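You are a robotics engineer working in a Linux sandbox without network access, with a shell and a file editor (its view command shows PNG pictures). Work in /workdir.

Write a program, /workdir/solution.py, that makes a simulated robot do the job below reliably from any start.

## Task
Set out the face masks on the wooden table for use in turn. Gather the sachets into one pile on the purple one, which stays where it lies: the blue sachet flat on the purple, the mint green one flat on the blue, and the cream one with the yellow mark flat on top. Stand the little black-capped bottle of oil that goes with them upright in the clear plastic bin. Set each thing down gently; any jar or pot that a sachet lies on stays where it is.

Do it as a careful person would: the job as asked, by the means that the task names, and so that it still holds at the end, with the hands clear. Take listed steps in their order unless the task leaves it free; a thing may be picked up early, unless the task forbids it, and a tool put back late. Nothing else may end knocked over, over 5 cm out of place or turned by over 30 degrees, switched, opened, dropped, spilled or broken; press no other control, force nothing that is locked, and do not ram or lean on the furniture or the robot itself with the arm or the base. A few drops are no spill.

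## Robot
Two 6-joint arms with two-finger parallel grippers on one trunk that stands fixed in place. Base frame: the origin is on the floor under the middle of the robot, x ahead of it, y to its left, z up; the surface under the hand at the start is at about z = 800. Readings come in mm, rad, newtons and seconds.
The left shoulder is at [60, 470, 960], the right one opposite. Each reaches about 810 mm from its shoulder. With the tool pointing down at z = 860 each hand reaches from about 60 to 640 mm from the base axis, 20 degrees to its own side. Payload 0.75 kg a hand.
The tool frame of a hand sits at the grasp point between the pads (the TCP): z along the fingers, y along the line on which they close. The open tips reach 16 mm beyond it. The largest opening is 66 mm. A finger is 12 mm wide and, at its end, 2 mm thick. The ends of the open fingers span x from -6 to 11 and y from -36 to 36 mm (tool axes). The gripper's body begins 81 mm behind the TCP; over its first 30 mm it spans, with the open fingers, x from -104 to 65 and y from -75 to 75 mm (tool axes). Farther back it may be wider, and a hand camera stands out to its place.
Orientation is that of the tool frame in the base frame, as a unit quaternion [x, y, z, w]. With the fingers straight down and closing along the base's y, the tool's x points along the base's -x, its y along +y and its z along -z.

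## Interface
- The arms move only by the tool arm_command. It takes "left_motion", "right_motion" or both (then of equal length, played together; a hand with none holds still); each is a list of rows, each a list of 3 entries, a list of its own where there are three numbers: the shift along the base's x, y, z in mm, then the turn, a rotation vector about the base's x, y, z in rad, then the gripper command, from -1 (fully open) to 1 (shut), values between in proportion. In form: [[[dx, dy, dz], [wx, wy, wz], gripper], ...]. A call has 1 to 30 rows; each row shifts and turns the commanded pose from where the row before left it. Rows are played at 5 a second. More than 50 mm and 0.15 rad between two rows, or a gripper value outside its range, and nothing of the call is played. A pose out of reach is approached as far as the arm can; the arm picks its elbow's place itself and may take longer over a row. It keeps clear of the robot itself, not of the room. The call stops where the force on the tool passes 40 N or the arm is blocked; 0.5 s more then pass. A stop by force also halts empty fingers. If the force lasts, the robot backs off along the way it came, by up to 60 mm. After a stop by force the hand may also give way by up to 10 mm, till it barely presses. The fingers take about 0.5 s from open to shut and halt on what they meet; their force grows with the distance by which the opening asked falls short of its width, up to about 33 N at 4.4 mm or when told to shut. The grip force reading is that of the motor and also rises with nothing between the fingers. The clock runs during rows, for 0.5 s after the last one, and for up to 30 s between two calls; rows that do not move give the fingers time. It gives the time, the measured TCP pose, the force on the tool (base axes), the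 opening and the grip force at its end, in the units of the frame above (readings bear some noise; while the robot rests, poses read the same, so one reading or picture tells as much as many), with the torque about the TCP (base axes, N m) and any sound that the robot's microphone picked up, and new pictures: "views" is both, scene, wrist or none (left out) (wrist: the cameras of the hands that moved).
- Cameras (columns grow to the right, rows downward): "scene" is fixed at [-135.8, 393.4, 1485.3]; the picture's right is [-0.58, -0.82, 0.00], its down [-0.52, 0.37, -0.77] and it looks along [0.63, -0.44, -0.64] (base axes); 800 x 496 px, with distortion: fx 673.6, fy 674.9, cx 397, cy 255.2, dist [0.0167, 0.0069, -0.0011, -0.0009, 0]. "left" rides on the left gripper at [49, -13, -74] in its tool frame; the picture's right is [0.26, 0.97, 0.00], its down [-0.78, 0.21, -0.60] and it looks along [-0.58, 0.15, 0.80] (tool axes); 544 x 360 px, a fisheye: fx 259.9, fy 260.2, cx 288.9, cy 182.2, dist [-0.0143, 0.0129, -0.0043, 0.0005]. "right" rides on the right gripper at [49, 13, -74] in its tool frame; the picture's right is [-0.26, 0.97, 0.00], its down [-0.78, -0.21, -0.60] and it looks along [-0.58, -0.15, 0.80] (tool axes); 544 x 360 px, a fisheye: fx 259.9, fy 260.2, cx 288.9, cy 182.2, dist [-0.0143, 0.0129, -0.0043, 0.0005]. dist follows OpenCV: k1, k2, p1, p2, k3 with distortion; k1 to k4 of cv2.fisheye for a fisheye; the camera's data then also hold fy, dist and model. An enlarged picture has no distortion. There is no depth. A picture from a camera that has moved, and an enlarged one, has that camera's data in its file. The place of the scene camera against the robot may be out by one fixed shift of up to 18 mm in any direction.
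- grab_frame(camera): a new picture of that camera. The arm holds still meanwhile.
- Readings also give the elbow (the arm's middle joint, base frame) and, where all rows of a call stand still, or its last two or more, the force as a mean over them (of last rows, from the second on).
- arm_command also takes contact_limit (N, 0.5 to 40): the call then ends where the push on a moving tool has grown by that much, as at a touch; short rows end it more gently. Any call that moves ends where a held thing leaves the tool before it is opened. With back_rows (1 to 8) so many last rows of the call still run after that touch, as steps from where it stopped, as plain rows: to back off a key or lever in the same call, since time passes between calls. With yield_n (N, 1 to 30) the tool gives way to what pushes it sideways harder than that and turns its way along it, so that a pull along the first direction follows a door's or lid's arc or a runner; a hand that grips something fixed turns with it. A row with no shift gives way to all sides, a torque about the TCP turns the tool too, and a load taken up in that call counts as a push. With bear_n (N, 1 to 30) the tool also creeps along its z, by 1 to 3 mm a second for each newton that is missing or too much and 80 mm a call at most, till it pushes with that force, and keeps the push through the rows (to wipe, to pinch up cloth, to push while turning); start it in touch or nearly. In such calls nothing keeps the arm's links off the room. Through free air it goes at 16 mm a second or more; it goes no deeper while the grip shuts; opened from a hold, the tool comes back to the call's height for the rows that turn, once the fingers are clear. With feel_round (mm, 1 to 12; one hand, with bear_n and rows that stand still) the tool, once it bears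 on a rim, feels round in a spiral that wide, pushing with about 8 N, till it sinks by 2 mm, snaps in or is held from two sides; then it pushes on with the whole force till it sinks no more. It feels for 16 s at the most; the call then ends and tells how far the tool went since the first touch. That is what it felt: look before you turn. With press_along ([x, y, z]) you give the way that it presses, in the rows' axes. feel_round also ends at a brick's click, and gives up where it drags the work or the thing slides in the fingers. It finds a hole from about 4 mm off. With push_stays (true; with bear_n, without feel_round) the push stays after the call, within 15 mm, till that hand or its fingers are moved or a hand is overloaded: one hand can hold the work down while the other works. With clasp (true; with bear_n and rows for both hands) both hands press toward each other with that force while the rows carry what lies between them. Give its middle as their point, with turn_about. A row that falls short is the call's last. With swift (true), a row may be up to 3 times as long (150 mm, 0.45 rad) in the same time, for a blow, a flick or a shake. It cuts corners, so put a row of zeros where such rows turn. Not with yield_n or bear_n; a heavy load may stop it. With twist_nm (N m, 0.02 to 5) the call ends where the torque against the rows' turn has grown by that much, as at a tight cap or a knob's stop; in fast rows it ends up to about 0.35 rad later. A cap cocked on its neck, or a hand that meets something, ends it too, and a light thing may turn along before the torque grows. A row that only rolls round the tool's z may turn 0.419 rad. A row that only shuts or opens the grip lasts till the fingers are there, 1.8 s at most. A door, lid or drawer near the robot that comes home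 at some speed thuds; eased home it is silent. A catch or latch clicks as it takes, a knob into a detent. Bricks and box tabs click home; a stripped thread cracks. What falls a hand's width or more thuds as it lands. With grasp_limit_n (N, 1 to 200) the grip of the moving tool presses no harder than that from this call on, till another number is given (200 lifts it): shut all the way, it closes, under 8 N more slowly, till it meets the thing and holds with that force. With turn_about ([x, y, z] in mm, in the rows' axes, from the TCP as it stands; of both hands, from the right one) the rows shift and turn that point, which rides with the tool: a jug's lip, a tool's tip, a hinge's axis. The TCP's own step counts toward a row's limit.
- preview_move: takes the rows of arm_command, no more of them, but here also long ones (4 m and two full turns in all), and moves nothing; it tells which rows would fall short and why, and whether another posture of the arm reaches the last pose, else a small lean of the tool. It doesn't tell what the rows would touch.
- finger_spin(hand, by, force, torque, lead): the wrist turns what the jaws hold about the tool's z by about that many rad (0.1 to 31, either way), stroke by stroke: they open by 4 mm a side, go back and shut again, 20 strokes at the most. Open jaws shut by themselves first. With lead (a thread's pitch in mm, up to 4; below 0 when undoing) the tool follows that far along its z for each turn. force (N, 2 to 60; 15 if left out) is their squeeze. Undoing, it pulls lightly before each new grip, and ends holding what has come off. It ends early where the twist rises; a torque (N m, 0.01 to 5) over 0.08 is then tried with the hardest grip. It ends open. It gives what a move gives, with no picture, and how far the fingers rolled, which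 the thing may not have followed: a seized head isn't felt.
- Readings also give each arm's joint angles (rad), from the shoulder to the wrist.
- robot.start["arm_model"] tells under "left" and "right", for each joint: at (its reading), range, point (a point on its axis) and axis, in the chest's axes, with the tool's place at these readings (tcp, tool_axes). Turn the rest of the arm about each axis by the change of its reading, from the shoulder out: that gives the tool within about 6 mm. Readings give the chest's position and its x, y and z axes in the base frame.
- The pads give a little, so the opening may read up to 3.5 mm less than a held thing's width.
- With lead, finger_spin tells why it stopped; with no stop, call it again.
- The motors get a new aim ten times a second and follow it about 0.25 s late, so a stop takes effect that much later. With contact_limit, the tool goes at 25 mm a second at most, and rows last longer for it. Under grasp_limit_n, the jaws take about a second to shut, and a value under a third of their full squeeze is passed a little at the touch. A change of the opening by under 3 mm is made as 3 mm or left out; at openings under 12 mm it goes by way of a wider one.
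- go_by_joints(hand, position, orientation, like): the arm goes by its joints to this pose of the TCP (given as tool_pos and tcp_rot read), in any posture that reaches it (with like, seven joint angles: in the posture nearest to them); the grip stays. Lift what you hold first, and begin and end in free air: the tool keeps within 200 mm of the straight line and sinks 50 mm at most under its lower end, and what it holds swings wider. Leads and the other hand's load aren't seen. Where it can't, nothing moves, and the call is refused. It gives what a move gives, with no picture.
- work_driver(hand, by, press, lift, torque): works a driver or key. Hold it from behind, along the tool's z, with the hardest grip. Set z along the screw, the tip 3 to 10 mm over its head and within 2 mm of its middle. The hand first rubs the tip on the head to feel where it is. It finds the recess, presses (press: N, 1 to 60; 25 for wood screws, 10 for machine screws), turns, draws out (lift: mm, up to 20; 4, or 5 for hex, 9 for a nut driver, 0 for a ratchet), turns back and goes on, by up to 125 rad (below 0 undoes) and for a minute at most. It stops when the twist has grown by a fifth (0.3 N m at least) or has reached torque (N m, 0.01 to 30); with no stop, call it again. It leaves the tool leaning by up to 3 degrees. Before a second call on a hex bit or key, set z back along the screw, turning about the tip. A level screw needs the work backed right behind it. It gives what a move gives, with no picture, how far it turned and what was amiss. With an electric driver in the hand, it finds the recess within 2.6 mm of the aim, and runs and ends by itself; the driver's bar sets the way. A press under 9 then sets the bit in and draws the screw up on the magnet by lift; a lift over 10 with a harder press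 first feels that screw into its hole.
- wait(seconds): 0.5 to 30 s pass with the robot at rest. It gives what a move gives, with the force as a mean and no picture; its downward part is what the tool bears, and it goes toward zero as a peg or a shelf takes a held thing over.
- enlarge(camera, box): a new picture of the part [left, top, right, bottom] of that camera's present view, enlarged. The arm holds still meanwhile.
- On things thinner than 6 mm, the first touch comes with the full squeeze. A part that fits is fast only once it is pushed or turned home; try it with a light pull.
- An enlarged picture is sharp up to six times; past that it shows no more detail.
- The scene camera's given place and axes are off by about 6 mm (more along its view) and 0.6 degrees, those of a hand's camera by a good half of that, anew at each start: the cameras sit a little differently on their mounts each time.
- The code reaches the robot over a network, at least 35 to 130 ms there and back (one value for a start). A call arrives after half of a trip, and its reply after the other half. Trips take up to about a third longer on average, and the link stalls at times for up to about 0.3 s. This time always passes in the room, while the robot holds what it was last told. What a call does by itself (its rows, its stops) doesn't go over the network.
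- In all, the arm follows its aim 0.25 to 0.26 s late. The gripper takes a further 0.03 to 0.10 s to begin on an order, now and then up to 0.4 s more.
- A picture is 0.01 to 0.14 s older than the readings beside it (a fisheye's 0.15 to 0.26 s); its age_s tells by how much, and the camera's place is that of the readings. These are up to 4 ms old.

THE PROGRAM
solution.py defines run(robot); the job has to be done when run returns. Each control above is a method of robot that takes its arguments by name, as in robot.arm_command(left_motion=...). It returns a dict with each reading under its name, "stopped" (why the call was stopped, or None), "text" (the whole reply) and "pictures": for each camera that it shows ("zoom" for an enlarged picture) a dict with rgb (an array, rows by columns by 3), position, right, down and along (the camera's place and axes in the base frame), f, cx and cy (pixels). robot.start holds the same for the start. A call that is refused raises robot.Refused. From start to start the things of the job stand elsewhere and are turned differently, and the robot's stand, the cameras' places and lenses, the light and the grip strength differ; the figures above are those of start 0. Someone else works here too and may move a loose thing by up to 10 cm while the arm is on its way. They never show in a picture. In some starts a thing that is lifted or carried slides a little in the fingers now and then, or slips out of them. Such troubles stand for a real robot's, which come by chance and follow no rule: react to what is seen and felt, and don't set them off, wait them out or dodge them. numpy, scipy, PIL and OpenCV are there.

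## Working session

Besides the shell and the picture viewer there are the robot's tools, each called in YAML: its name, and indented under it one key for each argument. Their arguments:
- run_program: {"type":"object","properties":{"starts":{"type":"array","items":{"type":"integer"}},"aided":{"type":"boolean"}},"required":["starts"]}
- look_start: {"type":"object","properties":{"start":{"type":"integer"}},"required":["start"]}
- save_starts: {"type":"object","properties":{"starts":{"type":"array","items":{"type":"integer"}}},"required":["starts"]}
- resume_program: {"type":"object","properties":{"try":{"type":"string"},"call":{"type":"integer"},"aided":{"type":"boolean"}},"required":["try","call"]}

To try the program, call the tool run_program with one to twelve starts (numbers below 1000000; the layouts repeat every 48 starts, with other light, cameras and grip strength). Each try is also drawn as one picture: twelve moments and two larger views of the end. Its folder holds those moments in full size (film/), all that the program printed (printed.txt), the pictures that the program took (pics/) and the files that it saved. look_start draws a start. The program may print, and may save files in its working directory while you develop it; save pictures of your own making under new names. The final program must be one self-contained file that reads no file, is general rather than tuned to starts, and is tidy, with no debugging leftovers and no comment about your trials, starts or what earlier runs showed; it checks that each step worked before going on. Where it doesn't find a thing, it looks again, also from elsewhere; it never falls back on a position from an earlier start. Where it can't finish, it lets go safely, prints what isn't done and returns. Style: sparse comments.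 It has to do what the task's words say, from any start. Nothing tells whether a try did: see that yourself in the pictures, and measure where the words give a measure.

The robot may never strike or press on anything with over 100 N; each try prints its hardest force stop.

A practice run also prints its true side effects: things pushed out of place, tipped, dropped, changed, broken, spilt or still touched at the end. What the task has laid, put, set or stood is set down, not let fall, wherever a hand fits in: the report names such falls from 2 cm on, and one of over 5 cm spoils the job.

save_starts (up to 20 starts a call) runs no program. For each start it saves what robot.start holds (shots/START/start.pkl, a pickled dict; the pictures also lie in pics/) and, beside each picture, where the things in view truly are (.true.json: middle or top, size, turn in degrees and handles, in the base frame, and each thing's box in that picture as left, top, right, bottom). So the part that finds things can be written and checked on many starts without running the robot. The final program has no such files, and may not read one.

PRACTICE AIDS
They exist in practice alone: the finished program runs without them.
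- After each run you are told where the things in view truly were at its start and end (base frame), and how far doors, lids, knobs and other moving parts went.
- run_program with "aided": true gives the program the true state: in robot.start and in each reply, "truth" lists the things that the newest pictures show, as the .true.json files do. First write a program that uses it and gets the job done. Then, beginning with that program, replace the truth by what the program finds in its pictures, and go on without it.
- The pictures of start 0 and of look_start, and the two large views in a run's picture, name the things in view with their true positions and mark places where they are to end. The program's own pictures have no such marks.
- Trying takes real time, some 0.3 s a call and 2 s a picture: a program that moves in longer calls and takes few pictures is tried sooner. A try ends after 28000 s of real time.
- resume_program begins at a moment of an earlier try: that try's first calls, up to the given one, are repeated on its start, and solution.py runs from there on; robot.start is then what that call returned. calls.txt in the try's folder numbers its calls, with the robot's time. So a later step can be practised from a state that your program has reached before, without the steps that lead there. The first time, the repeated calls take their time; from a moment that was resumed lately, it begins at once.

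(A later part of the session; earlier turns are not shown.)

```bash
cd /workdir; cat src/b_arm.py
```

```text
# ---------------------------------------------------------------- moving an arm

# The opening that holds a sachet lightly; under the full squeeze it would twist in the fingers.
PINCH = 1.6


class Arm:
    """One arm. Its joints truly stand `offsets` beyond their readings, and the hand a further `slack` away."""

    def __init__(self, robot, side):
        self.robot, self.side, self.reading = robot, side, robot.start
        self.offsets, self.slack, self.opening, self.wood_hues = np.zeros(6), np.zeros(3), 66., []
        self.forget_aim()

    def forget_aim(self):
        self.aim, self.trend, self.bias, self.anchored = self.read_pose(), np.zeros(6), np.zeros(6), False

    def anchor(self):
        """Rows count from the commanded pose, which only a move by the joints makes known exactly."""
        tcp, axes = self.read_pose()
        inward = -level(bearing(self.side, tcp))
        for goal in (tcp + 20 * UP, tcp + 10 * UP + 20 * inward, tcp + 35 * inward, tcp):
            with suppress(self.robot.Refused):
                self.reading = self.robot.go_by_joints(
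                    hand=self.side, position=goal.tolist(), orientation=Rotation.from_matrix(axes).as_quat().tolist(),
                    like=self.read('joint angles').tolist())
                self.aim, self.anchored = (goal, axes), True
                return

    def read(self, name):
        return np.array(self.reading[f'{self.side}_{name}'], float)

    def read_pose(self):
        return self.read('tool_pos'), Rotation.from_quat(self.read('tcp_rot')).as_matrix()

    def true_pose(self):
        tcp, axes = forward(self.side, self.joints + self.offsets)
        return tcp + self.slack, axes

    def point(self, hold):
        """The waypoint at which the hand is."""
        tcp, axes = self.true_pose()
        _, across, along = (axes @ about(2, -hold.roll)).T
        heading = np.arctan2(-across[0], across[1])
        return waypoint(tcp + TIP * along, heading, np.arctan2(-along[2], along @ level(heading)), self.opening)

    @property
    def joints(self):
        return np.delete(self.read('joint angles'), 2)

    def lag(self, q):
        """How far friction and weight leave each joint from its command, given the way it last moved."""
        elbow, wrist, axes = links(self.side, q)
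        weight = (wrist + 80 * axes[:, 2] - [SHOULDER[self.side], elbow]) @ level(q[0] * SENSE[self.side][0])
        rising = np.array([-3.3, .022 * weight[0] - 6, 0, -4, -4, -4])
        falling = np.array([2.5, .09 * weight[0], .036 * weight[1] + 5, 2.5, 2.5, 2.5])
        return (rising * (1 + self.trend) + falling * (1 - self.trend)) / 2000 + self.bias

    def play(self, aims):
        """Leads the command through a list of (tcp, axes, opening)."""
        steps, rows, (tcp, axes) = [], [], self.aim
        for goal, goal_axes, opening in aims:
            shift, swing = goal - tcp, turn_of(goal_axes @ axes.T)
            count = int(max(norm(shift) / 48, norm(swing) / .145)) + 1
            steps += [(tcp + shift * t, turn(swing * t) @ axes, opening) for t in np.arange(1, count + 1) / count]
            rows += [[(shift / count).tolist(), (swing / count).tolist(), float(1 - opening / 33)]] * count
            tcp, axes = goal, goal_axes
        done = min(len(rows), 30)
        anchored, self.anchored = self.anchored, False
        self.reading = self.robot.arm_command(**{self.side + '_motion': rows[:done]})
        self.aim, self.opening, stop = steps[done - 1][:2], steps[done - 1][2], self.reading['stopped']
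        # A pad of a light pinch may lose touch for a moment, which the robot takes for a lost hold.
        unloaded = self.opening == PINCH and re.search(r'row (\d+).*left the tool', stop or '')
        if unloaded:
            self.trend, done = np.array([0., 1, 1, 0, 0, 0]), int(unloaded[1])
            self.aim = forward(self.side, self.joints - self.lag(self.joints) + self.bias)
        elif stop or 'out of reach' in self.reading['text']:
            self.forget_aim()
            raise Trouble(f"the {self.side} arm stopped: {stop or 'out of reach'}")
        else:
            self.anchored = anchored
        if steps[done:]:
            self.play(steps[done:])

    def follow(self, path, openings):
        aims, before = [], self.joints
        for q, opening in zip(path, openings):
            self.trend, before = np.clip(self.trend + (q - before) / .002, -1, 1), q
            aims.append((*forward(self.side, q - self.lag(q)), opening))
        self.play(aims)

    def settle(self, q):
        goal, goal_axes = forward(self.side, q)
        for _ in range(2):
            tcp, axes = forward(self.side, self.joints)
            if norm(tcp - goal) < 1.8 and norm(turn_of(axes @ goal_axes.T)) < .02:
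                break
            miss = np.clip(self.joints - q, -.015, .015)
            self.bias += .7 * miss * (np.abs(self.trend) > .9)
            self.follow([q], [self.opening])

    def solve(self, hold, way):
        tcp, axes = poses(hold, way)
        joints, span = inverse(self.side, tcp - self.slack, axes)
        joints = joints - self.offsets
        joints[..., 2] = np.maximum(joints[..., 2], ELBOW_SKEW + .12)
        if span.max() > 606 or (joints < LOW).any() or (joints > HIGH).any():
            raise Trouble(f'the {self.side} arm cannot take up a planned pose')
        return joints

    def go(self, hold, way, step=12., exact=False):
        """Goes along waypoints, the first being about where the hand is."""
        way = refine(way, step, step / 200)
        counts = np.abs(np.diff(self.solve(hold, way), axis=0)).max(1) // .12 + 1
        way = np.concatenate([way[:1]] + [np.linspace(a, b, int(n) + 1)[1:] for a, b, n in zip(way, way[1:], counts)])
        path = self.solve(hold, way)
        if np.abs(np.diff(np.r_[[self.joints], path], axis=0)).max() > .6:
            raise Trouble(f'the {self.side} wrist would have to flip')
        self.follow(path[1:], way[1:, 5])
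        if exact:
            self.settle(path[-1])

    def swing(self, goal, opening, solids):
        """Goes by the joints, with the shoulder raised on the way as far as is needed to clear things."""
        if not self.anchored:
            self.anchor()
        count = int(np.abs(goal - self.joints).max() / .09) + 3
        straight, arch = np.linspace(self.joints, goal, count), np.sin(np.linspace(0, np.pi, count)) ** .6
        paths = [straight - np.outer(arch, [0, lift, 0, 0, 0, 0]) for lift in (.4, 0, .12, .25)]
        costs = [room_cost(self.side, path + self.offsets, np.full(count, 66.), solids, 45) for path in paths]
        path = paths[np.argmin(np.add(costs, [.3, 0, .1, .2]))]
        self.bias[:], self.slack[:] = 0, 0
        self.follow(path[1:], np.linspace(self.opening, opening, count)[1:])

    def shift(self, vector, step):
        """Moves straight on from the last command, whatever the arm's lag."""
        (tcp, axes), count = self.aim, int(norm(vector) / step) + 1
        self.play([(tcp + vector * t, axes, self.opening) for t in np.arange(1, count + 1) / count])

    def grip(self, opening, rows=4):
        self.play([(*self.aim, value) for value in np.linspace(self.opening, opening, rows + 1)[1:]])

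    def pinch(self):
        self.grip(PINCH, 1)
        for _ in range(2):
            if self.read('finger_force') > 10:
                self.grip(8, 1)
                self.grip(PINCH, 1)
        self.pause()
        if self.read('width') > PINCH + 2:
            raise Trouble('the fingers have not closed on the sachet')

    def lower(self, hold, point, step=7.):
        """Goes down in steps to a little below a waypoint, or till the hand is held up; tells the height left."""
        left = self.point(hold)[2] - point[2]
        last = shifted(point, left * UP)
        for height in np.arange(left - step, -2 * step, -step):
            way = np.array([last, shifted(point, height * UP)])
            self.go(hold, way, step / 2)
            last, left = way[1], self.point(hold)[2] - point[2]
            if left > height + 11:
                break
        return left

    def release(self):
        self.grip(self.read('width') + 2, 1)
        self.grip(58, 6)
        self.shift(130 * UP, 8)

    def pause(self, seconds=.5):
        self.reading = self.robot.wait(seconds=seconds)
        if self.reading['stopped']:
            self.forget_aim()

    def shoot(self):
        self.pause()
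        return Shot(self.robot.grab_frame(camera=self.side)['pictures'][self.side], self)
```

```bash
cd /workdir; cat src/d_plan.py
```

```text
# ---------------------------------------------------------------- planning

Solid = namedtuple('Solid', 'place half radius hollow', defaults=(False,))
PLATFORM = Solid(np.array([-120., 0., 783., 0.]), np.array([300., 620., 50.]), 0.)


def box_skin(*spans, pitch=13.):
    axes = [np.linspace(a, b, int(abs(b - a) / pitch) + 2) for a, b in spans]
    grid = np.stack(np.meshgrid(*axes, indexing='ij'), -1)
    inner = np.zeros(grid.shape[:3], bool)
    inner[1:-1, 1:-1, 1:-1] = True
    return grid[~inner]


def body_skin(side):
    wrist = [[42 * np.cos(a), 42 * np.sin(a), z] for a in np.arange(16) * np.pi / 8 for z in range(-240, -140, 16)]
    return np.concatenate([box_skin((-23, 19), (-75, 75), (-99, -74)),
                           box_skin((-113, -42), (-22, 22), (-137, -90)),
                           box_skin((-42, 10), (-26, 26), (-137, -99)),
                           box_skin((19, 63), -OUTWARD[side] * np.array([4, 29]), (-98, -74)), wrist])


def finger_skin():
    tip = np.array([[x, y, TIP] for x in (-6, 0, 6) for y in (0, 2)])
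    root = np.array([[x, y, -48] for x in (-28, 0, 26) for y in (6, 26)])
    return np.concatenate([*np.linspace(tip, root, 7), root - 13 * UP, root - 26 * UP])


BODY = {side: body_skin(side) for side in SHOULDER}
FINGER = finger_skin()


def cylinder(centre, radius, height):
    return Solid(np.r_[centre[:2], TABLE + height / 2, 0.], np.array([radius, radius, height / 2]), radius)


def stand_under(place):
    return cylinder(place, STAND_RADIUS, place[2] - SACHET[2] - TABLE)


def slab(place):
    """A sachet, thickened downwards so that nothing planned slips through it."""
    return Solid(place - [0, 0, 10, 0], SACHET + 10 * UP, 8.)


def clearance(points, solids):
    points = points.reshape(-1, 3)
    points = points[points[:, 2] < TABLE + 150]
    least = 50.
    for solid in solids:
        local = np.abs((points - solid.place[:3]) @ about(2, solid.place[3]))
        local = local[(local < solid.half + least).all(1)]
        if len(local):
            sideways = rim_distance(local, solid.half, solid.radius)
            if solid.hollow:
                sideways = np.abs(sideways + 3) - 3
            gaps = np.stack([sideways, local[:, 2] - solid.half[2]], 1)
            least = min(least, (norm(np.maximum(gaps, 0)) + np.minimum(gaps.max(1), 0)).min())
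    return least


def squeeze(margin, least, ample, give=0.):
    """The cost of a margin: nothing when ample, 10 at the least, then steeply more for as far as things give."""
    if margin < least - give:
        return np.inf
    return 10 * (max(ample - margin, 0) / (ample - least)) ** 2 + max(least - margin, 0)


def room_cost(side, joints, openings, solids, ample=22):
    elbow, wrist, axes = links(side, joints)
    tcp = wrist + HAND * axes[..., 2]
    finger = FINGER + np.multiply.outer(openings / 2, [0, 1, 0])[:, None]
    fingers = np.concatenate([finger, finger * [1, -1, 1]], 1) @ np.swapaxes(axes, 1, 2) + tcp[:, None]
    body = BODY[side] @ np.swapaxes(axes, 1, 2) + tcp[:, None]
    forearm = np.linspace(wrist, elbow, 8) - 40 * UP
    cost = squeeze(body[..., 2].min() - TABLE, 6, 16)
    if np.isfinite(cost):
        cost += max(squeeze(clearance(part, solids), 4, ample, give)
                    for part, give in ((body, 0), (forearm, 0), (fingers, 7)))
    return cost


def way_cost(hold, way, solids):
    way = refine(way, 20, .15)
    joints, span = inverse(hold.side, *poses(hold, way))
    if len(way) > 1 and np.abs(np.diff(joints, axis=0)).max() > 1.1:
        return np.inf
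    cost = (squeeze(600 - span.max(), 0, 25) + squeeze(joints[:, 4].min(), .2, .45)
            + squeeze(min((joints - LOW).min(), (HIGH - joints).min()), .08, .25))
    return cost + room_cost(hold.side, joints, way[:, 5], solids) if np.isfinite(cost) else cost


def cheapest(options, count=1):
    """The best of (prior cost, function giving further cost and result), working out as few as possible."""
    found = []
    for prior, work_out in sorted(options, key=lambda option: option[0]):
        if len(found) >= count and prior >= found[count - 1][0]:
            break
        cost, result = work_out()
        if np.isfinite(cost):
            found = sorted(found + [(prior + cost, result)], key=lambda item: item[0])
    return found[:count]


def bearing(side, point):
    return np.arctan2(point[1] - SHOULDER[side][1], point[0] - SHOULDER[side][0])


def within_reach(hold, point, span=575.):
    """The waypoint, drawn level towards the shoulder if the arm would be stretched there."""
    tcp, axes = poses(hold, point)
    wrist = tcp - HAND * axes[:, 2] - SHOULDER[hold.side]
    excess = norm(wrist[:2]) - np.sqrt(max(span ** 2 - wrist[2] ** 2, 0))
    return shifted(point, -max(excess, 0) * level(np.arctan2(wrist[1], wrist[0])))


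def carry(hold, start, end, solids):
    """The cheaper way round from one raised waypoint to another: its cost and the whole turns added to the heading."""
    near = start[3] + wrap(end[3] - start[3])
    ways = []
    for heading in (near, near - 2 * np.pi * np.sign(near - start[3])):
        way = refine([start, np.r_[end[:3], heading, end[4:]]], 60, .4)
        way = np.array([start] + [within_reach(hold, point) for point in way[1:]])
        ways.append((way_cost(hold, way, solids) + .5 * abs(heading - start[3]), way))
    return min(ways, key=lambda item: item[0])


Grasp = namedtuple('Grasp', 'hold angle pitch hang draw')
Lay = namedtuple('Lay', 'turn pitch hang slide offset')
SHEET = np.stack(np.meshgrid(np.linspace(-79, 79, 14), np.linspace(-57.5, 57.5, 11), 0.), -1).reshape(-1, 3)
BITE, SLIP = 33., 3.


def spans(angle):
    """On a line through a sachet's middle, how far the rim and the pinch lie behind, and the foremost point ahead."""
    shares = np.abs(level(angle)[:2]) + 1e-9
    rim = min(*SACHET[:2] / shares, 95)
    return rim, rim - BITE, (SACHET[:2] - 4) @ shares + 4


def draw_needed(angle, place, stand):
    """How far a sachet has to be drawn off its stand for a finger to fit under it by the whole bite."""
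    draw = STAND_RADIUS + 2.5 - spans(angle)[1] - (stand - place)[:3] @ level(place[3] + angle)
    return draw if draw > 2 else 0.


def carry_height(grasp):
    return TABLE + 125 + sum(spans(grasp.angle)[1:])


def pinch_way(grasp, place, back):
    """Waypoints that put one finger under a sachet's rim, up to `back` from its middle, and raise the rim."""
    heading, rim = place[3] + grasp.angle, spans(grasp.angle)[0]
    ahead = level(heading)
    across = ahead * np.sin(grasp.pitch) + UP * np.cos(grasp.pitch)

    def lower_tip(forward, rise, opening):
        tip = place[:3] + ahead * (forward - back) + UP * rise
        return waypoint(tip + across * opening / 2, heading, grasp.pitch, opening)

    inside = lower_tip(0, -8 - (rim - back) * np.tan(grasp.pitch - 5 * DEG) - .15 * (rim - SACHET[1]), 46)
    return np.array([shifted(inside, -ahead * (rim - back + 12)), inside, lower_tip(-1.5, 2, 26), lower_tip(1, 16, 14)])


def grasp_way(grasp, place):
    """Waypoints from above to the first pinch (0 to 5), and on up till the sachet hangs."""
    heading, (_, back, front) = place[3] + grasp.angle, spans(grasp.angle)
    ahead, entry = level(heading), pinch_way(grasp, place, back + grasp.draw)
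    pinch = place[:3] - ahead * (back + grasp.draw)
    rise = .7 * (back + grasp.draw + STAND_RADIUS)
    tipped = waypoint(pinch + UP * rise + ahead * 14, heading, grasp.pitch + 16 * DEG, PINCH)
    hanging = waypoint(pinch + UP * (back + front + 36) + ahead * 20, heading, grasp.hang, PINCH)
    high = shifted(hanging, UP * max(carry_height(grasp) - hanging[2], 0))
    above = within_reach(grasp.hold, shifted(entry[0], UP * 130 - ahead * 25))
    return np.array([above, shifted(entry[0], UP * 60 - ahead * 8), *entry, tipped,
                     within_reach(grasp.hold, hanging), within_reach(grasp.hold, high)])


def draw_way(grasp, place):
    """Waypoints that draw the pinched sachet back (0, 1), let it down (to 4) and take it more deeply."""
    back, draw = spans(grasp.angle)[1], -grasp.draw * level(place[3] + grasp.angle)
    first, second = pinch_way(grasp, place, back + grasp.draw), pinch_way(grasp, place + np.r_[draw, 0], back)
    held = opened(first[3], PINCH)
    return np.array([held, shifted(held, 1.3 * draw - 6 * UP), shifted(first[2], 1.2 * draw),
                     shifted(second[1], draw), *second[1:]])


def droop(pitch):
    return np.interp(pitch / DEG, (30, 40, 70, 85), (48, 55, 80, 90)) * DEG


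def glide(grasp, lay, pile):
    """How far the first sachet, let go steeply by a long side, glides on over the smooth purple one."""
    return np.interp(lay.pitch / DEG, (47, 57), (4, 18)) * np.sin(grasp.angle) ** 4 * (pile[2] < TABLE + 2 * SACHET[2])


def lay_way(grasp, lay, pile):
    """Waypoints that land the hanging sachet's far edge on the pile and swing it down flat, and its slope at each."""
    heading, (_, back, front) = pile[3] + lay.turn, spans(grasp.angle)
    ahead, steepest = level(heading), droop(lay.hang)
    far, free = pile[:3] + lay.offset + ahead * (front - glide(grasp, lay, pile)) + UP * 7, back + front + SLIP

    def at(slope, short, length=free):
        pitch = np.interp(slope, (30 * DEG, steepest), (lay.pitch, lay.hang))
        tip = far - ahead * (short + length * np.cos(slope)) + UP * length * np.sin(slope)
        return waypoint(tip, heading, pitch, PINCH)

    slopes = np.r_[np.linspace(steepest, 30 * DEG, 4), np.linspace(30 * DEG, np.arcsin(25 / free), 4)[1:]]
    shorts = lay.slide * np.array([1, 1, 1, 1, .3, 0, 0]) + np.array([1, 1, 1, 1, 2, 3, 4]) * lay.pitch * 1.5
    near = within_reach(grasp.hold, at(steepest, shorts[0], free + 55), 590)
    high = within_reach(grasp.hold, shifted(near, UP * (carry_height(grasp) - near[2])))
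    return np.array([high, near, *map(at, slopes, shorts)]), np.r_[steepest, steepest, slopes]


def release_way(hold, last):
    ahead, pitch = level(last[3]), last[4]
    loose = opened(shifted(last, 12 * (ahead * np.sin(pitch) + UP * np.cos(pitch))), 24)
    drawn = shifted(loose, -ahead * (BITE + 4) - 12 * UP)
    return np.array([last, loose, drawn, shifted(drawn, UP * 70 - ahead * 15),
                     within_reach(hold, shifted(drawn, UP * 150 - ahead * 20))])


def sheet_points(grasp, way, slopes):
    grid = SHEET @ about(2, grasp.angle) + [spans(grasp.angle)[1], 0, 0]
    rows = refine(np.c_[way[:, :4], slopes], 15, .15)
    return grid @ np.swapaxes(about(2, rows[:, 3]) @ about(1, rows[:, 4]), 1, 2) + rows[:, None, :3]


def leeway(side, pile, solids):
    """Small shifts of a lay, away from what hems the pile in or towards the arm, and their costs."""
    angles = np.arange(16) * np.pi / 8
    ring = np.r_[pile[:2], TABLE + 50] + [42 * level(angle) for angle in angles]
    away = angles[np.argmax([clearance(ring + 20 * level(angle), solids) for angle in angles])]
    shifts = [*product((0, 12, 20, 26, 32), [away]), (20, away - .8), (20, away + .8), (-13, bearing(side, pile))]
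    return [(length * level(angle), length ** 2 / 42) for length, angle in shifts]


def lay_options(grasp, pile, solids):
    def arc(lay):
        way, slopes = lay_way(grasp, lay, pile)
        cost = way_cost(grasp.hold, way[2:3], solids)
        if np.isfinite(cost):
            # A corner that catches on the way down turns the sachet in the fingers, so that part needs more room.
            cost = max(squeeze(clearance(sheet_points(grasp, way[part], slopes[part]), solids), least, 18, least + 7)
                       for part, least in ((np.s_[:3], 6), (np.s_[2:], 0)))
        if np.isfinite(cost):
            cost += way_cost(grasp.hold, np.r_[way, release_way(grasp.hold, way[-1])[1:]], solids)
        return cost, lay

    def work_out(lay):
        found = []
        if np.isfinite(way_cost(grasp.hold, release_way(grasp.hold, lay_way(grasp, lay, pile)[0][-1])[:3], solids)):
            found = cheapest([(slide / 4.5 + 1.5 * (hang < 60 * DEG),
                               partial(arc, lay._replace(hang=hang, slide=slide)))
                              for hang, slide in product({68 * DEG, lay.pitch + DEG}, (0, 20, 45))])
        return found[0] if found else (np.inf, None)

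    options, side = [], grasp.hold.side
    for aside, (pitch, strain), (offset, shift_cost) in product(
            range(-100, 101, 10), ((38, 0), (47, .5), (57, 2), (67, 7)), leeway(side, pile, solids)):
        lay = Lay(bearing(side, pile) + aside * DEG - pile[3], pitch * DEG, pitch * DEG, 0, offset)
        askew = abs(wrap(lay.turn - grasp.angle, np.pi)) / DEG
        options.append((.12 * min(askew, 50) + strain + shift_cost, partial(work_out, lay)))
    return options


def plan_lay(grasp, pile, solids):
    found = cheapest(lay_options(grasp, pile, solids))
    if not found:
        raise Trouble('there is no way to lay the sachet on the pile')
    return found[0][1]


def plan_sachet(place, stand, pile, around_place, around_pile, failed):
    def grasps(hold, angle):
        def work_out(grasp):
            way = np.r_[grasp_way(grasp, place)[:6], draw_way(grasp, place), grasp_way(grasp, place)[6:]]
            return way_cost(hold, way, around_place) + squeeze(BITE - grasp.draw, 11, 17), grasp

        return [(abs(pitch - 20) / 4 + (70 - hang) / 12,
                 partial(work_out, Grasp(hold, turned, pitch * DEG, hang * DEG, draw_needed(turned, place, stand))))
                for turned, pitch, hang in product((angle, angle + np.pi), (16, 20, 24, 29, 34), (70, 55, 42))]

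    def work_out(hold, angle):
        best = np.inf, None
        takes = cheapest(grasps(hold, angle), 4)
        lays = cheapest(lay_options(takes[0][1], pile, around_pile), 4) if takes else []
        for (take_cost, grasp), (lay_cost, lay) in product(takes, lays):
            if take_cost + lay_cost < best[0]:
                cost = carry(hold, grasp_way(grasp, place)[-1], lay_way(grasp, lay, pile)[0][0], around_pile)[0]
                best = min(best, (take_cost + lay_cost + cost, (grasp, lay)), key=lambda item: item[0])
        return best

    angles = {90: 0, 78: 2, 102: 2, 66: 4, 114: 4, 0: 4, 14: 6, 166: 6, 36: 7, 144: 7}
    options = []
    for side, camera, (angle, prior) in product(SHOULDER, (1, -1), angles.items()):
        hold, angle = Hold(side, -camera * OUTWARD[side] * np.pi / 2), angle * DEG
        repeats = sum(old.hold == hold and abs(wrap(old.angle - angle, np.pi)) < 5 * DEG for old in failed)
        options.append((prior + (camera < 0) + 6 * repeats, partial(work_out, hold, angle)))
    found = cheapest(options)
    if not found:
        raise Trouble('there is no way to take the sachet to the pile')
    return found[0][1]


Reach = namedtuple('Reach', 'hold heading pitch offset')
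ON_THE_SPOT = np.zeros((1, 3))
IN_THE_BIN = np.array([[x, y, 0.] for x in (0, -25, 25, -50, 50) for y in (0, -25, 25)])


def lying(bottle):
    return bottle[2] > TABLE + BOTTLE_RADIUS / 2


def bottle_way(reach, place, slanted=False):
    """Waypoints down, or along the fingers, to where they are round a bottle at an offset from a place."""
    height = 28 + 12 * np.cos(reach.pitch)
    heading, pitch, offset, opening = reach.heading, reach.pitch, reach.offset + height * UP, 58
    if lying(place):
        offset, opening = np.array([height, 0, 2 + 6 * np.cos(pitch)]), 46
        heading, pitch = place[3] + reach.hold.roll % np.pi, pitch + 90 * DEG
    along = level(heading) * np.cos(pitch) - UP * np.sin(pitch)
    grip = waypoint(placed(place, offset) + TIP * along, heading, pitch, opening)
    near, far = (-85 * along, 30 * UP - 140 * along) if slanted else (90 * UP, 160 * UP)
    return np.array([within_reach(reach.hold, shifted(grip, far)), shifted(grip, near), grip])


def reach_options(hold, pitch, place, offsets, solids, slanted):
    def work_out(reach):
        return way_cost(hold, np.r_[bottle_way(reach, place, slanted), bottle_way(reach, place)[1::-1]], solids), reach

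    ahead = bearing(hold.side, place)
    return [(abs(aside) / 25 + norm(offset) / 8, partial(work_out, Reach(hold, ahead + aside * DEG, pitch, offset)))
            for aside, offset in product([0] if lying(place) else range(-90, 91, 15), offsets)]


def plan_put(take, goal, offsets, solids):
    found = cheapest(reach_options(take.hold, take.pitch, goal, offsets, solids, False))
    if not found:
        raise Trouble('there is no way to set the bottle down')
    return found[0][1]


def plan_bottle(foot, goal, offsets, solids, failed=()):
    """The cost of taking the bottle to a goal, and how to reach for it."""
    def work_out(hold, pitch):
        takes = cheapest(reach_options(hold, pitch, foot, ON_THE_SPOT, solids, True))
        puts = cheapest(reach_options(hold, pitch, goal, offsets, solids, False)) if takes else []
        if not puts:
            return np.inf, None
        (take_cost, take), (put_cost, put) = takes[0], puts[0]
        cost = carry(hold, bottle_way(take, foot)[0], bottle_way(put, goal)[0], solids)[0]
        repeats = sum(old.hold == hold and old.pitch == pitch for old in failed)
        return take_cost + put_cost + cost + 6 * repeats, take

    rolls, pitches = (0, np.pi), (85, 72, 60, 50, 40)
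    if lying(goal):
        rolls, pitches = (0, np.pi, np.pi / 2, -np.pi / 2), (0, -18, 18)
    elif lying(foot):
        pitches = (60, 50, 40) if offsets is IN_THE_BIN else (60, 50, 40, 32, 25)
    found = cheapest([(1.5 * rank + abs(roll), partial(work_out, Hold(side, roll), pitch * DEG))
                      for side, roll, (rank, pitch) in product(SHOULDER, rolls, enumerate(pitches))])
    return found[0] if found else (np.inf, None)


def plan_relay(foot, goal, spots, solids, failed):
    """The cost, a reach and a free place at which to leave the bottle: for the other hand, or, if fallen, turned."""
    def work_out(stop, onward, offsets):
        cost, reach = plan_bottle(foot, stop, ON_THE_SPOT, solids, failed)
        if np.isfinite(cost):
            cost += plan_bottle(stop, onward, offsets, solids)[0]
        return cost, (reach, stop)

    room = np.array([clearance(spot + [[0, 0, 5], [0, 0, 45]], solids) for spot in spots])
    spots, room = spots[room > 38], room[room > 38]
    stretch = np.maximum(*(norm(spots - shoulder) for shoulder in SHOULDER.values()))
    options = []
    for rank, spot in enumerate(spots[np.argsort(stretch - 4 * room)[:40:4]]):
        options.append((5 * rank, partial(work_out, np.r_[spot, 0], goal, IN_THE_BIN)))
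        for yaw in np.array([180, 135, 225, 90, 270]) * DEG if lying(foot) else ():
            stop = np.r_[spot + BOTTLE_RADIUS * UP - BOTTLE_HEIGHT / 2 * level(yaw), yaw]
            options.append((5 * rank + 40, partial(work_out, stop, np.r_[spot, 0], ON_THE_SPOT)))
    found = cheapest(options)
    return (found[0][0], *found[0][1]) if found else (np.inf, None, None)


def viewpoints(side, target, distance):
    """The cost, side and joint angles of postures in which a hand's camera has the target in clear view."""
    hold, found = Hold(side, 0), []
    for pitch, aside, farther in product((88, 76, 64, 52), (0, 35, -35), (0, 50, 100)):
        point = waypoint(np.zeros(3), bearing(side, target) + aside * DEG, pitch * DEG, 66)
        axes = poses(hold, point)[1]
        sight = axes @ [-.22, 0, .975]
        point[:3] = target - sight * (distance + farther) - axes @ [49, -13 * OUTWARD[side], -74 - TIP]
        if point[2] > TABLE + 150:
            cost = way_cost(hold, point[None], ()) + (88 - pitch) / 6 + abs(aside) / 12 + farther / 20
            found.append((cost, side, inverse(side, *poses(hold, point))[0]))
    return [view for view in found if np.isfinite(view[0])]
```

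```bash
cd /workdir; cat src/e_job.py
```

```text
# ---------------------------------------------------------------- the job

OVERVIEW = ((400, 220), (570, 170), (420, -10), (380, -150), (510, -170))
WIDER = ((300, 80), (640, 20), (330, 340), (560, 350), (330, -280), (720, 200), (450, 480), (470, -320))
TRIES, KEPT_SHOTS = 4, 12
RAISED = TABLE + 30


class Job:
    def __init__(self, robot):
        self.world, self.shots = World(), deque(maxlen=KEPT_SHOTS)
        self.hints, self.sightings = {}, {name: [] for name in ORDER}
        self.stands, self.piled = {}, ['purple']
        self.arms = {side: Arm(robot, side) for side in SHOULDER}
        self.out, self.load, self.stop, self.bin_checked, self.failed = set(SHOULDER), None, None, False, []
        self.failures = Trouble, robot.Refused

    def solids(self, without=None):
        world = self.world
        solids = [PLATFORM] + [stand for name, stand in self.stands.items() if name != without]
        for name, place in world.sachets.items():
            if name != without and (name not in self.piled or without == 'bottle'):
                solids += [slab(place), stand_under(place)]
        if 'bottle' in world.known and without != 'bottle':
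            solids.append(cylinder(world['bottle'], BOTTLE_RADIUS, BOTTLE_HEIGHT))
        if 'bin' in world.known:
            solids.append(Solid(world['bin'], BIN, 16., without == 'bottle'))
        return solids

    def park(self, side):
        rest = waypoint([290, 540 * OUTWARD[side], 1090], 15 * DEG * OUTWARD[side], 80 * DEG, 66)
        self.arms[side].swing(inverse(side, *poses(Hold(side, 0), rest))[0], 66, self.solids())
        self.out.discard(side)

    def use(self, side):
        for other in self.out - {side}:
            self.park(other)
        self.out.add(side)
        return self.arms[side]

    def begin(self, hold, point):
        """Brings an empty hand to the raised first point of a way."""
        arm = self.use(hold.side)
        arm.swing(arm.solve(hold, point[None])[0], point[5], self.solids())
        return arm

    def convey(self, point):
        """Brings the laden hand to a raised point."""
        hold = self.load.hold
        arm = self.arms[hold.side]
        arm.slack[:] = 0
        if not arm.anchored:
            arm.anchor()
        arm.go(hold, carry(hold, arm.point(hold), opened(point, arm.opening), self.solids())[1], 20)
        if self.bottle_lost():
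            raise Trouble('the bottle has left the fingers')
        return arm

    def bottle_lost(self):
        return isinstance(self.load, Reach) and self.arms[self.load.hold.side].read('width') < 8

    # ---- looking

    def identify(self, shot, name):
        """Looks for a sachet all over a picture. A part of its outline leaves its height in doubt till seen again."""
        layer, slack = self.piled.index(name) if name in self.piled else 0, shot.slack
        heights = TABLE + SACHET[2] + np.array([2 * SACHET[2] * layer, *STAND_HEIGHTS * (name != 'purple')])
        for score, place in search_sachet(shot, name, heights, self.world.sachets):
            low = name in self.piled and place[2] < RAISED
            doubt = [30, 30, .5 if low else 20, .4]
            if score < .25:
                return
            self.hints[name] = max(self.hints.get(name, (0,)), (score, *place[:3]))
            trial = self.world.copy()
            trial.put(name, place, doubt)
            fitting = trial.update(shot, list(trial.sachets))[name]
            found, sides, sure = trial[name], by_side(np.isin(np.arange(len(EDGE)), fitting)) > .25, False
            if score > .45 and abs(found[2] - place[2]) < 10 and len(fitting) >= 45 and sides.sum() >= 3:
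                again = any(norm((eye - shot.eye)[:2]) > 100 and norm((old - found)[:3]) < 10
                            for eye, old in self.sightings[name])
                sure = again or (low or sides.all()) and shot.spill(name, trial.sachets) < .52
                self.sightings[name].append((shot.eye, found))
            shot.slack = slack
            shot.calibrate(self.world[shot.side])
            if sure:
                self.world.put(name, found, doubt)
                return

    def forget(self, name):
        self.hints[name], self.sightings[name] = (.3, *self.world[name][:3]), []
        self.world.known.discard(name)

    def misses(self, shot, name, sachets, fitting, least):
        """Whether a picture shows a sachet not to be at its place, which a held one might merely hide."""
        poor = fitting < least * max(shot.open_edge(name, sachets), 36)
        if self.load:
            return poor and shot.share(shot.wood(), name, sachets) > .15
        return poor or shot.tint(name, sachets) < .35

    def look(self, arm, watch=None, least=.4, seek=()):
        """Takes a picture into the estimate. A watched sachet may have shifted, and is forgotten if it has gone."""
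        shot = arm.shoot()
        shot.calibrate(self.world[arm.side])
        if isinstance(self.load, Grasp):
            point = arm.point(self.load.hold)
            blank(shot.clear, shot.pixels(sheet_points(self.load, point[None], droop(point[4:5]))), 12)
        self.world.aim(shot)
        for name in seek:
            if name not in self.world.known:
                self.identify(shot, name)
        worlds = [self.world.copy()]
        if watch:
            worlds.append(self.world.copy())
            worlds[1].put(watch, self.world[watch], [15, 15, 3, .2])
        fits, first = [], shot.slack
        for world in worlds:
            shot.slack = first
            shot.calibrate(world[arm.side])
            fits.append((len(world.update(shot, list(world.sachets)).get(watch, ())), shot.slack))
        moved = fits[-1][0] > 1.15 * fits[0][0] + 6
        world, (fitting, shot.slack) = worlds[moved], fits[moved]
        shot.calibrate(world[arm.side])
        if watch and self.misses(shot, watch, world.sachets, fitting, least):
            self.forget(watch)
            return False
        self.world, arm.offsets, arm.slack = world, world[arm.side][:6], shot.slack[:3].copy()
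        self.shots.append(shot)
        return True

    def view(self, target, distance=340., choice=0, **options):
        """Looks at a point with the handiest camera, or with the laden hand's from somewhere above."""
        if self.load:
            hold, spot = self.load.hold, target[:2] + 60 * level(2.4 * choice)[:2]
            here, ahead = self.arms[hold.side].point(hold), bearing(hold.side, spot)
            points = [np.r_[spot - 40 * level(heading)[:2], here[2], heading, here[4:]]
                      for heading in ahead + np.arange(-2, 3) * .7]
            cost, way = min((carry(hold, here, point, self.solids()) for point in points), key=lambda way: way[0])
            if np.isfinite(cost):
                self.look(self.convey(way[-1]), **options)
            return
        views = [(cost + 3 * (side not in self.out), side, joints)
                 for side in SHOULDER for cost, side, joints in viewpoints(side, np.array(target, float), distance)]
        if views:
            _, side, joints = sorted(views, key=lambda view: view[0])[choice % len(views)]
            arm = self.use(side)
            arm.swing(joints - arm.offsets, 66, self.solids())
            self.look(arm, **options)

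    def calibrated(self, shots):
        for shot in shots:
            shot.calibrate(self.world[shot.side])
        return shots

    def recent(self, count):
        return self.calibrated(list(self.shots)[-count:])

    def find_sachet(self, name):
        spots = iter(OVERVIEW + WIDER)
        for attempt in range(18):
            if name in self.world.known:
                return self.world[name]
            hint = self.hints.pop(name, None)
            if hint and attempt % 4 < 3:
                self.view(hint[1:], 380, 3 * (attempt % 4) + attempt // 4, seek=[name])
            else:
                self.view([*next(spots, OVERVIEW[0]), TABLE + 30], 400, seek=[name])
        raise Trouble(f'the {name} sachet is not to be seen')

    def check_sachet(self, name):
        if name in self.world.known:
            self.view(self.world[name][:3], 300, watch=name)
        return self.find_sachet(name)

    def spot_bottle(self, guess, least):
        """Tells whether the newest picture has the bottle about at a place, and notes where."""
        search = search_lying if lying(guess) else search_standing
        score, place = search(self.recent(1), self.world, around(guess, 16))
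        if score > least:
            self.world.put_beside('bottle', place)
        else:
            self.world.known.discard('bottle')
        return score > least

    def guess_bottle(self, count, allowed):
        finds = [search(self.recent(count), self.world, allowed) for search in (search_standing, search_lying)]
        return max(finds, key=lambda find: find[0])

    def find_bottle(self):
        """Looks at the bottle's place, then round about; it takes several views to tell standing from fallen."""
        guess, untried = self.world['bottle'], self.world.table > 0
        near = [guess[:2]] * 2 + [guess[:2] + 60 * level(2.1 * step)[:2] for step in range(3)]
        for attempt, spot in enumerate([*near, *OVERVIEW, *WIDER[:4]]):
            if 'bottle' not in self.world.known:
                self.view([*spot, TABLE + 50], 400, attempt)
                score, guess = self.guess_bottle(1, untried)
                if score < .5:
                    continue
                untried &= ~around(guess, 30)
                for step in range(3):
                    self.view([*(guess[:3] + 60 * level(2.1 * step))[:2], TABLE + 50], 380, step)
                score, guess = self.guess_bottle(3, around(guess, 120))
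                if score < .4:
                    continue
            self.view([*guess[:2], TABLE + 70], 300, attempt)
            if self.spot_bottle(guess, .58):
                return self.world['bottle']
        raise Trouble('the bottle is not to be seen')

    def find_bin(self):
        """Looks at the bin from three places at a time till it shows twice in the same place."""
        for attempt in range(4):
            for step, offset in enumerate(([0, 0, 0], [45, 45, 0], [0, -60, 0])):
                self.view(self.world['bin'][:3] + offset, 300, 2 * attempt + step)
            last = self.world['bin']
            place = search_bin(self.recent(3), self.world.sachets, around(last, 140))[1]
            self.world.put_beside('bin', place)
            if norm((place - last)[:2]) < 14 and abs(wrap(place[3] - last[3], np.pi)) < 8 * DEG:
                return
        raise Trouble('the bin is not to be made out')

    def survey(self):
        self.use('left')
        for spot in OVERVIEW:
            self.view([*spot, TABLE + 30], 400, seek=ORDER)
        overview = self.recent(len(OVERVIEW))
        for name in ORDER:
            with suppress(Trouble):
                self.find_sachet(name)
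        shots = self.calibrated(overview + [shot for shot in self.shots if shot not in overview])
        self.world.table = tabletop(shots, self.world.sachets)
        self.world.put_beside('bottle', search_standing(shots, self.world)[1])
        self.world.put_beside('bin', search_bin(shots, self.world.sachets, self.world.table > 0)[1])

    # ---- the sachets

    def pile(self):
        """Where the pile takes the next sachet: between the middles of its lowest and its uppermost one."""
        first, last = self.world[self.piled[0]], self.world[self.piled[-1]]
        return np.r_[(first[:2] + last[:2]) / 2, TABLE + SACHET[2] * (2 * len(self.piled) - 1), first[3]]

    def pick(self, name, grasp):
        def way():
            return grasp_way(grasp, self.world[name])

        arm, hold = self.begin(grasp.hold, way()[0]), grasp.hold
        for step, least in enumerate((.4, .25)):
            if not self.look(arm, name, least):
                raise Trouble(f'the {name} sachet is not where it was')
            arm.go(hold, way()[step:step + 2], exact=step > 0)
        self.look(arm)
        place = self.world[name]
        take, draw = grasp_way(grasp, place), draw_way(grasp, place)
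        self.stands.setdefault(name, stand_under(place))
        self.forget(name)
        arm.go(hold, take[2:4], 8, exact=True)
        arm.go(hold, take[3:6], 4)
        if grasp.draw:
            arm.pinch()
            arm.go(hold, draw[:2], 4)
            arm.go(hold, draw[1:5], 4, exact=True)
            arm.go(hold, draw[4:], 4)
        arm.pinch()
        self.load = grasp
        arm.go(hold, opened(take[5:], PINCH))
        self.look(arm)
        if self.shots[-1].tint(name, {name: place}) > .65:
            self.load = None
            raise Trouble(f'the {name} sachet has stayed on its stand')

    def withdraw(self, last):
        """Opens the fingers and draws them out from under the laid sachet."""
        hold, self.load = self.load.hold, None
        arm, away = self.arms[hold.side], release_way(hold, last)
        arm.go(hold, away[:2], 6)
        arm.go(hold, away[1:3], 5)
        arm.go(hold, away[2:], 15)

    def lay(self, name, lay, least):
        def way():
            return lay_way(grasp, lay, self.pile())[0]

        def look():
            seen, change = self.look(arm, self.piled[-1], least), self.pile() - planned
            if not seen or norm(change[:2]) > 12 or abs(change[3]) > 6 * DEG:
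                raise Trouble('the pile is not where it was')

        grasp, planned = self.load, self.pile()
        arm = self.convey(way()[0])
        look()
        arm.go(grasp.hold, way()[:2])
        look()
        down = way()[1:]
        arm.go(grasp.hold, down, 8, exact=True)
        laid = self.pile() + np.r_[lay.offset + 2 * SACHET[2] * UP, lay.turn - grasp.angle]
        self.world.put(name, laid, [12, 12, 1, .15])
        self.piled.append(name)
        self.withdraw(down[-1])

    def fetch(self, name):
        place, solids = self.world[name], self.solids(name)
        stand = self.stands.get(name, stand_under(place))
        grasp, lay = plan_sachet(place, stand.place, self.pile(), solids, solids + [stand], self.failed)
        self.failed.append(grasp)
        self.pick(name, grasp)
        self.lay(name, lay, .45)

    def stack(self, name):
        if name not in self.piled:
            self.find_sachet(self.piled[-1])
            if self.load:
                self.lay(name, plan_lay(self.load, self.pile(), self.solids()), 0)
            elif self.find_sachet(name)[2] > RAISED:
                self.fetch(name)
            else:
                self.piled.append(name)
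        place = self.check_sachet(name)
        if place[2] > RAISED:
            self.piled.pop()
            raise Trouble(f'the {name} sachet is still on its stand')
        if not lies_within(place, self.world[self.piled[-2]], SACHET):
            raise Trouble(f'the {name} sachet lies off the pile')

    # ---- the bottle

    def bin_floor(self):
        return self.world['bin'] + [0, 0, BIN_FLOOR - BIN[2], 0]

    def take_bottle(self, reach):
        arm, hold = self.begin(reach.hold, bottle_way(reach, self.world['bottle'], True)[0]), reach.hold
        for step in range(2):
            self.look(arm)
            if not self.spot_bottle(self.world['bottle'], .38):
                raise Trouble('the bottle is not where it was')
            arm.go(hold, bottle_way(reach, self.world['bottle'], True)[step:step + 2], 8, exact=True)
        arm.grip(2 * BOTTLE_RADIUS + 6)
        arm.grip(0)
        arm.pause()
        if not -4.5 < arm.read('width') - 2 * BOTTLE_RADIUS < .5:
            arm.grip(58, 6)
            self.world.known.discard('bottle')
            raise Trouble('the fingers are not well round the bottle')
        self.load = reach
        arm.go(hold, opened(bottle_way(reach, self.world['bottle'])[::-1], 0), 10)

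    def put_bottle(self, stop):
        """Sets the bottle down at a stop, or without one in the bin; by touch, as it may have slid in the fingers."""
        goal, offsets = (self.bin_floor(), IN_THE_BIN) if stop is None else (stop, ON_THE_SPOT)
        hold, reach = self.load.hold, plan_put(self.load, goal, offsets, self.solids('bottle'))
        way = opened(bottle_way(reach, goal), 0)
        arm = self.convey(way[0])
        self.look(arm)
        if stop is None and not self.bin_checked:
            self.bin_checked = True
            if norm((search_bin(self.recent(1), self.world.sachets, around(goal, 140))[1] - goal)[:2]) > 16:
                self.find_bin()
                return self.put_bottle(stop)
        arm.go(hold, way[:2], 8)
        if arm.lower(hold, way[2]) > 58 or self.bottle_lost():
            raise Trouble('the bottle found no footing')
        self.world.put_beside('bottle', np.r_[placed(goal, reach.offset), goal[3]])
        self.load = None
        arm.release()

    def stand_bottle(self):
        self.bin_checked = False
        self.find_bin()
        if self.load:
            self.put_bottle(self.stop)
        for leg in range(5):
            foot, goal, solids = self.find_bottle(), self.bin_floor(), self.solids('bottle')
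            if not lying(foot) and lies_within(foot, goal, BIN - BOTTLE_RADIUS):
                return
            ways = [(*plan_bottle(foot, goal, IN_THE_BIN, solids, self.failed), None)]
            if ways[0][0] > 22 + 12 * leg:
                spots = bare_table(self.recent(KEPT_SHOTS), self.world.sachets, 78)
                ways.append(plan_relay(foot, goal, spots, solids, self.failed))
            _, reach, self.stop = min(ways, key=lambda way: way[0])
            if reach is None:
                raise Trouble('there is no way to take the bottle to the bin')
            self.failed.append(reach)
            self.take_bottle(reach)
            self.failed.pop()
            self.put_bottle(self.stop)
        raise Trouble('the bottle has not come to stand in the bin')

    # ---- setbacks

    def back_off(self):
        if self.bottle_lost():
            self.world.put_beside('bottle', np.r_[self.arms[self.load.hold.side].true_pose()[0][:2], TABLE, 0])
            self.world.known.discard('bottle')
            self.load = None
        for side in self.out:
            arm = self.arms[side]
            tcp, axes = arm.true_pose()
            height = carry_height(self.load) if isinstance(self.load, Grasp) else TABLE + 190
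            if tcp[2] < height - 20:
                with suppress(*self.failures):
                    if not self.load:
                        arm.grip(max(arm.opening, 14))
                        arm.shift(-70 * axes[:, 2], 6)
                    arm.shift((height + 15 - arm.true_pose()[0][2]) * UP, 10)

    def lay_aside(self):
        """Lays the held sachet where the pile last lay, or else on the bare table."""
        grasp, solids = self.load, self.solids()
        here = self.arms[grasp.hold.side].point(grasp.hold)
        spots = bare_table(self.recent(KEPT_SHOTS), self.world.sachets, 150)
        spots = spots[np.argsort(norm(spots - here[:3]))[:160:8]]
        for place in [self.pile(), *(np.r_[spot + SACHET[2] * UP, 0] for spot in spots)]:
            with suppress(Trouble):
                way = lay_way(grasp, plan_lay(grasp, place, solids), place)[0]
                self.convey(way[0]).go(grasp.hold, way, 8)
                return self.withdraw(way[-1])

    def let_go(self):
        """Sets down what is held at a safe place, or else on the spot."""
        load, hold = self.load, self.load.hold
        arm = self.arms[hold.side]
        with suppress(*self.failures):
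            if isinstance(load, Grasp):
                self.lay_aside()
            else:
                self.put_bottle(self.world['bottle'])
        if self.load:
            self.load = None
            with suppress(*self.failures):
                here, height = arm.point(hold), sum(spans(load.angle)[1:]) if isinstance(load, Grasp) else 15
                arm.lower(hold, shifted(here, (TABLE + height - here[2]) * UP))
            with suppress(*self.failures):
                arm.release()

    def attempt(self, step, *arguments):
        """Tries a step a few times, and tells whether it was done."""
        self.failed = []
        for _ in range(TRIES):
            try:
                step(*arguments)
                return True
            except self.failures as trouble:
                print('Setback:', trouble)
                self.back_off()
        if self.load:
            self.let_go()
        return False

    def do(self):
        """Returns what is left undone."""
        undone, ready = [], self.attempt(self.survey)
        for name in ORDER[1:]:
            if undone or not (ready and self.attempt(self.stack, name)):
                undone.append(f'the {name} sachet is not on the pile')
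        if not (ready and self.attempt(self.stand_bottle)):
            undone.append('the bottle does not stand in the bin')
        for side in list(self.out):
            self.attempt(self.park, side)
        return undone


def run(robot):
    undone = Job(robot).do()
    if undone:
        print('Not done:', '; '.join(undone))
    else:
        print('Done: the sachets are piled and the bottle stands in the bin.')
```

```bash
cd /workdir; ls runs/072_start539 runs/072_start539/pics | tail -80; sed -n 180,215p runs/072_start539/calls.txt | cut -c1-260; echo; sed -n 190,225p runs/072_start571/calls.txt | cut -c1-260
```

```text
418_right.json
418_right.png
421_right.json
421_right.png
425_left.json
425_left.png
429_left.json
429_left.png
432_left.json
432_left.png
435_left.json
435_left.png
438_left.json
438_left.png
441_left.json
441_left.png
445_right.json
445_right.png
448_right.json
448_right.png
452_right.json
452_right.png
455_right.json
455_right.png
458_right.json
458_right.png
461_right.json
461_right.png
464_right.json
464_right.png
467_right.json
467_right.png
470_right.json
470_right.png
473_right.json
473_right.png
476_right.json
476_right.png
480_right.json
480_right.png
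483_right.json
483_right.png
486_right.json
486_right.png
490_left.json
490_left.png
493_left.json
493_left.png
497_right.json
497_right.png
501_right.json
501_right.png
504_right.json
504_right.png
507_right.json
507_right.png
510_right.json
510_right.png
513_right.json
513_right.png
517_left.json
517_left.png
521_right.json
521_right.png
525_right.json
525_right.png
528_right.json
528_right.png
532_left.json
532_left.png
535_left.json
535_left.png
538_left.json
538_left.png
541_left.json
541_left.png
544_left.json
544_left.png
547_left.json
547_left.png
180 325.4 s arm_command
181 327.4 s arm_command
182 328.5 s wait
183 328.7 s grab_frame
184 335.5 s arm_command
185 340.3 s arm_command
186 341.4 s wait
187 341.6 s grab_frame
188 344.7 s arm_command
189 345.8 s wait
190 345.9 s grab_frame
191 349.1 s arm_command
192 350.5 s arm_command
193 352.1 s arm_command
194 353.2 s wait
195 355.4 s arm_command
196 357.0 s arm_command
197 360.1 s arm_command
198 362.6 s arm_command
199 363.7 s go_by_joints
200 367.1 s arm_command
201 368.2 s wait
202 368.4 s grab_frame
203 371.6 s arm_command
204 372.7 s wait
205 372.9 s grab_frame
206 376.0 s arm_command
207 377.1 s wait
208 377.2 s grab_frame
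209 380.8 s arm_command
210 381.9 s wait
211 382.0 s grab_frame
212 386.4 s arm_command
213 387.6 s wait
214 387.7 s grab_frame
215 389.5 s arm_command

190 346.9 s grab_frame
191 350.1 s arm_command
192 350.8 s arm_command
193 352.4 s arm_command
194 354.0 s arm_command
195 355.1 s wait
196 359.3 s arm_command
197 363.0 s arm_command
198 364.1 s wait
199 364.2 s grab_frame
200 368.1 s arm_command
201 369.3 s arm_command
202 370.5 s arm_command
203 371.7 s arm_command
204 372.9 s arm_command
205 374.1 s arm_command
206 375.3 s arm_command
207 376.5 s arm_command
208 377.6 s arm_command
209 378.8 s arm_command
210 380.8 s arm_command
211 382.2 s arm_command
212 385.2 s arm_command
213 388.2 s arm_command
214 389.1 s go_by_joints
215 391.5 s arm_command
216 392.6 s wait
217 392.7 s grab_frame
218 394.8 s arm_command
219 395.8 s wait
220 395.9 s grab_frame
221 399.3 s arm_command
222 400.4 s wait
223 400.5 s grab_frame
224 404.6 s arm_command
225 405.7 s wait
```

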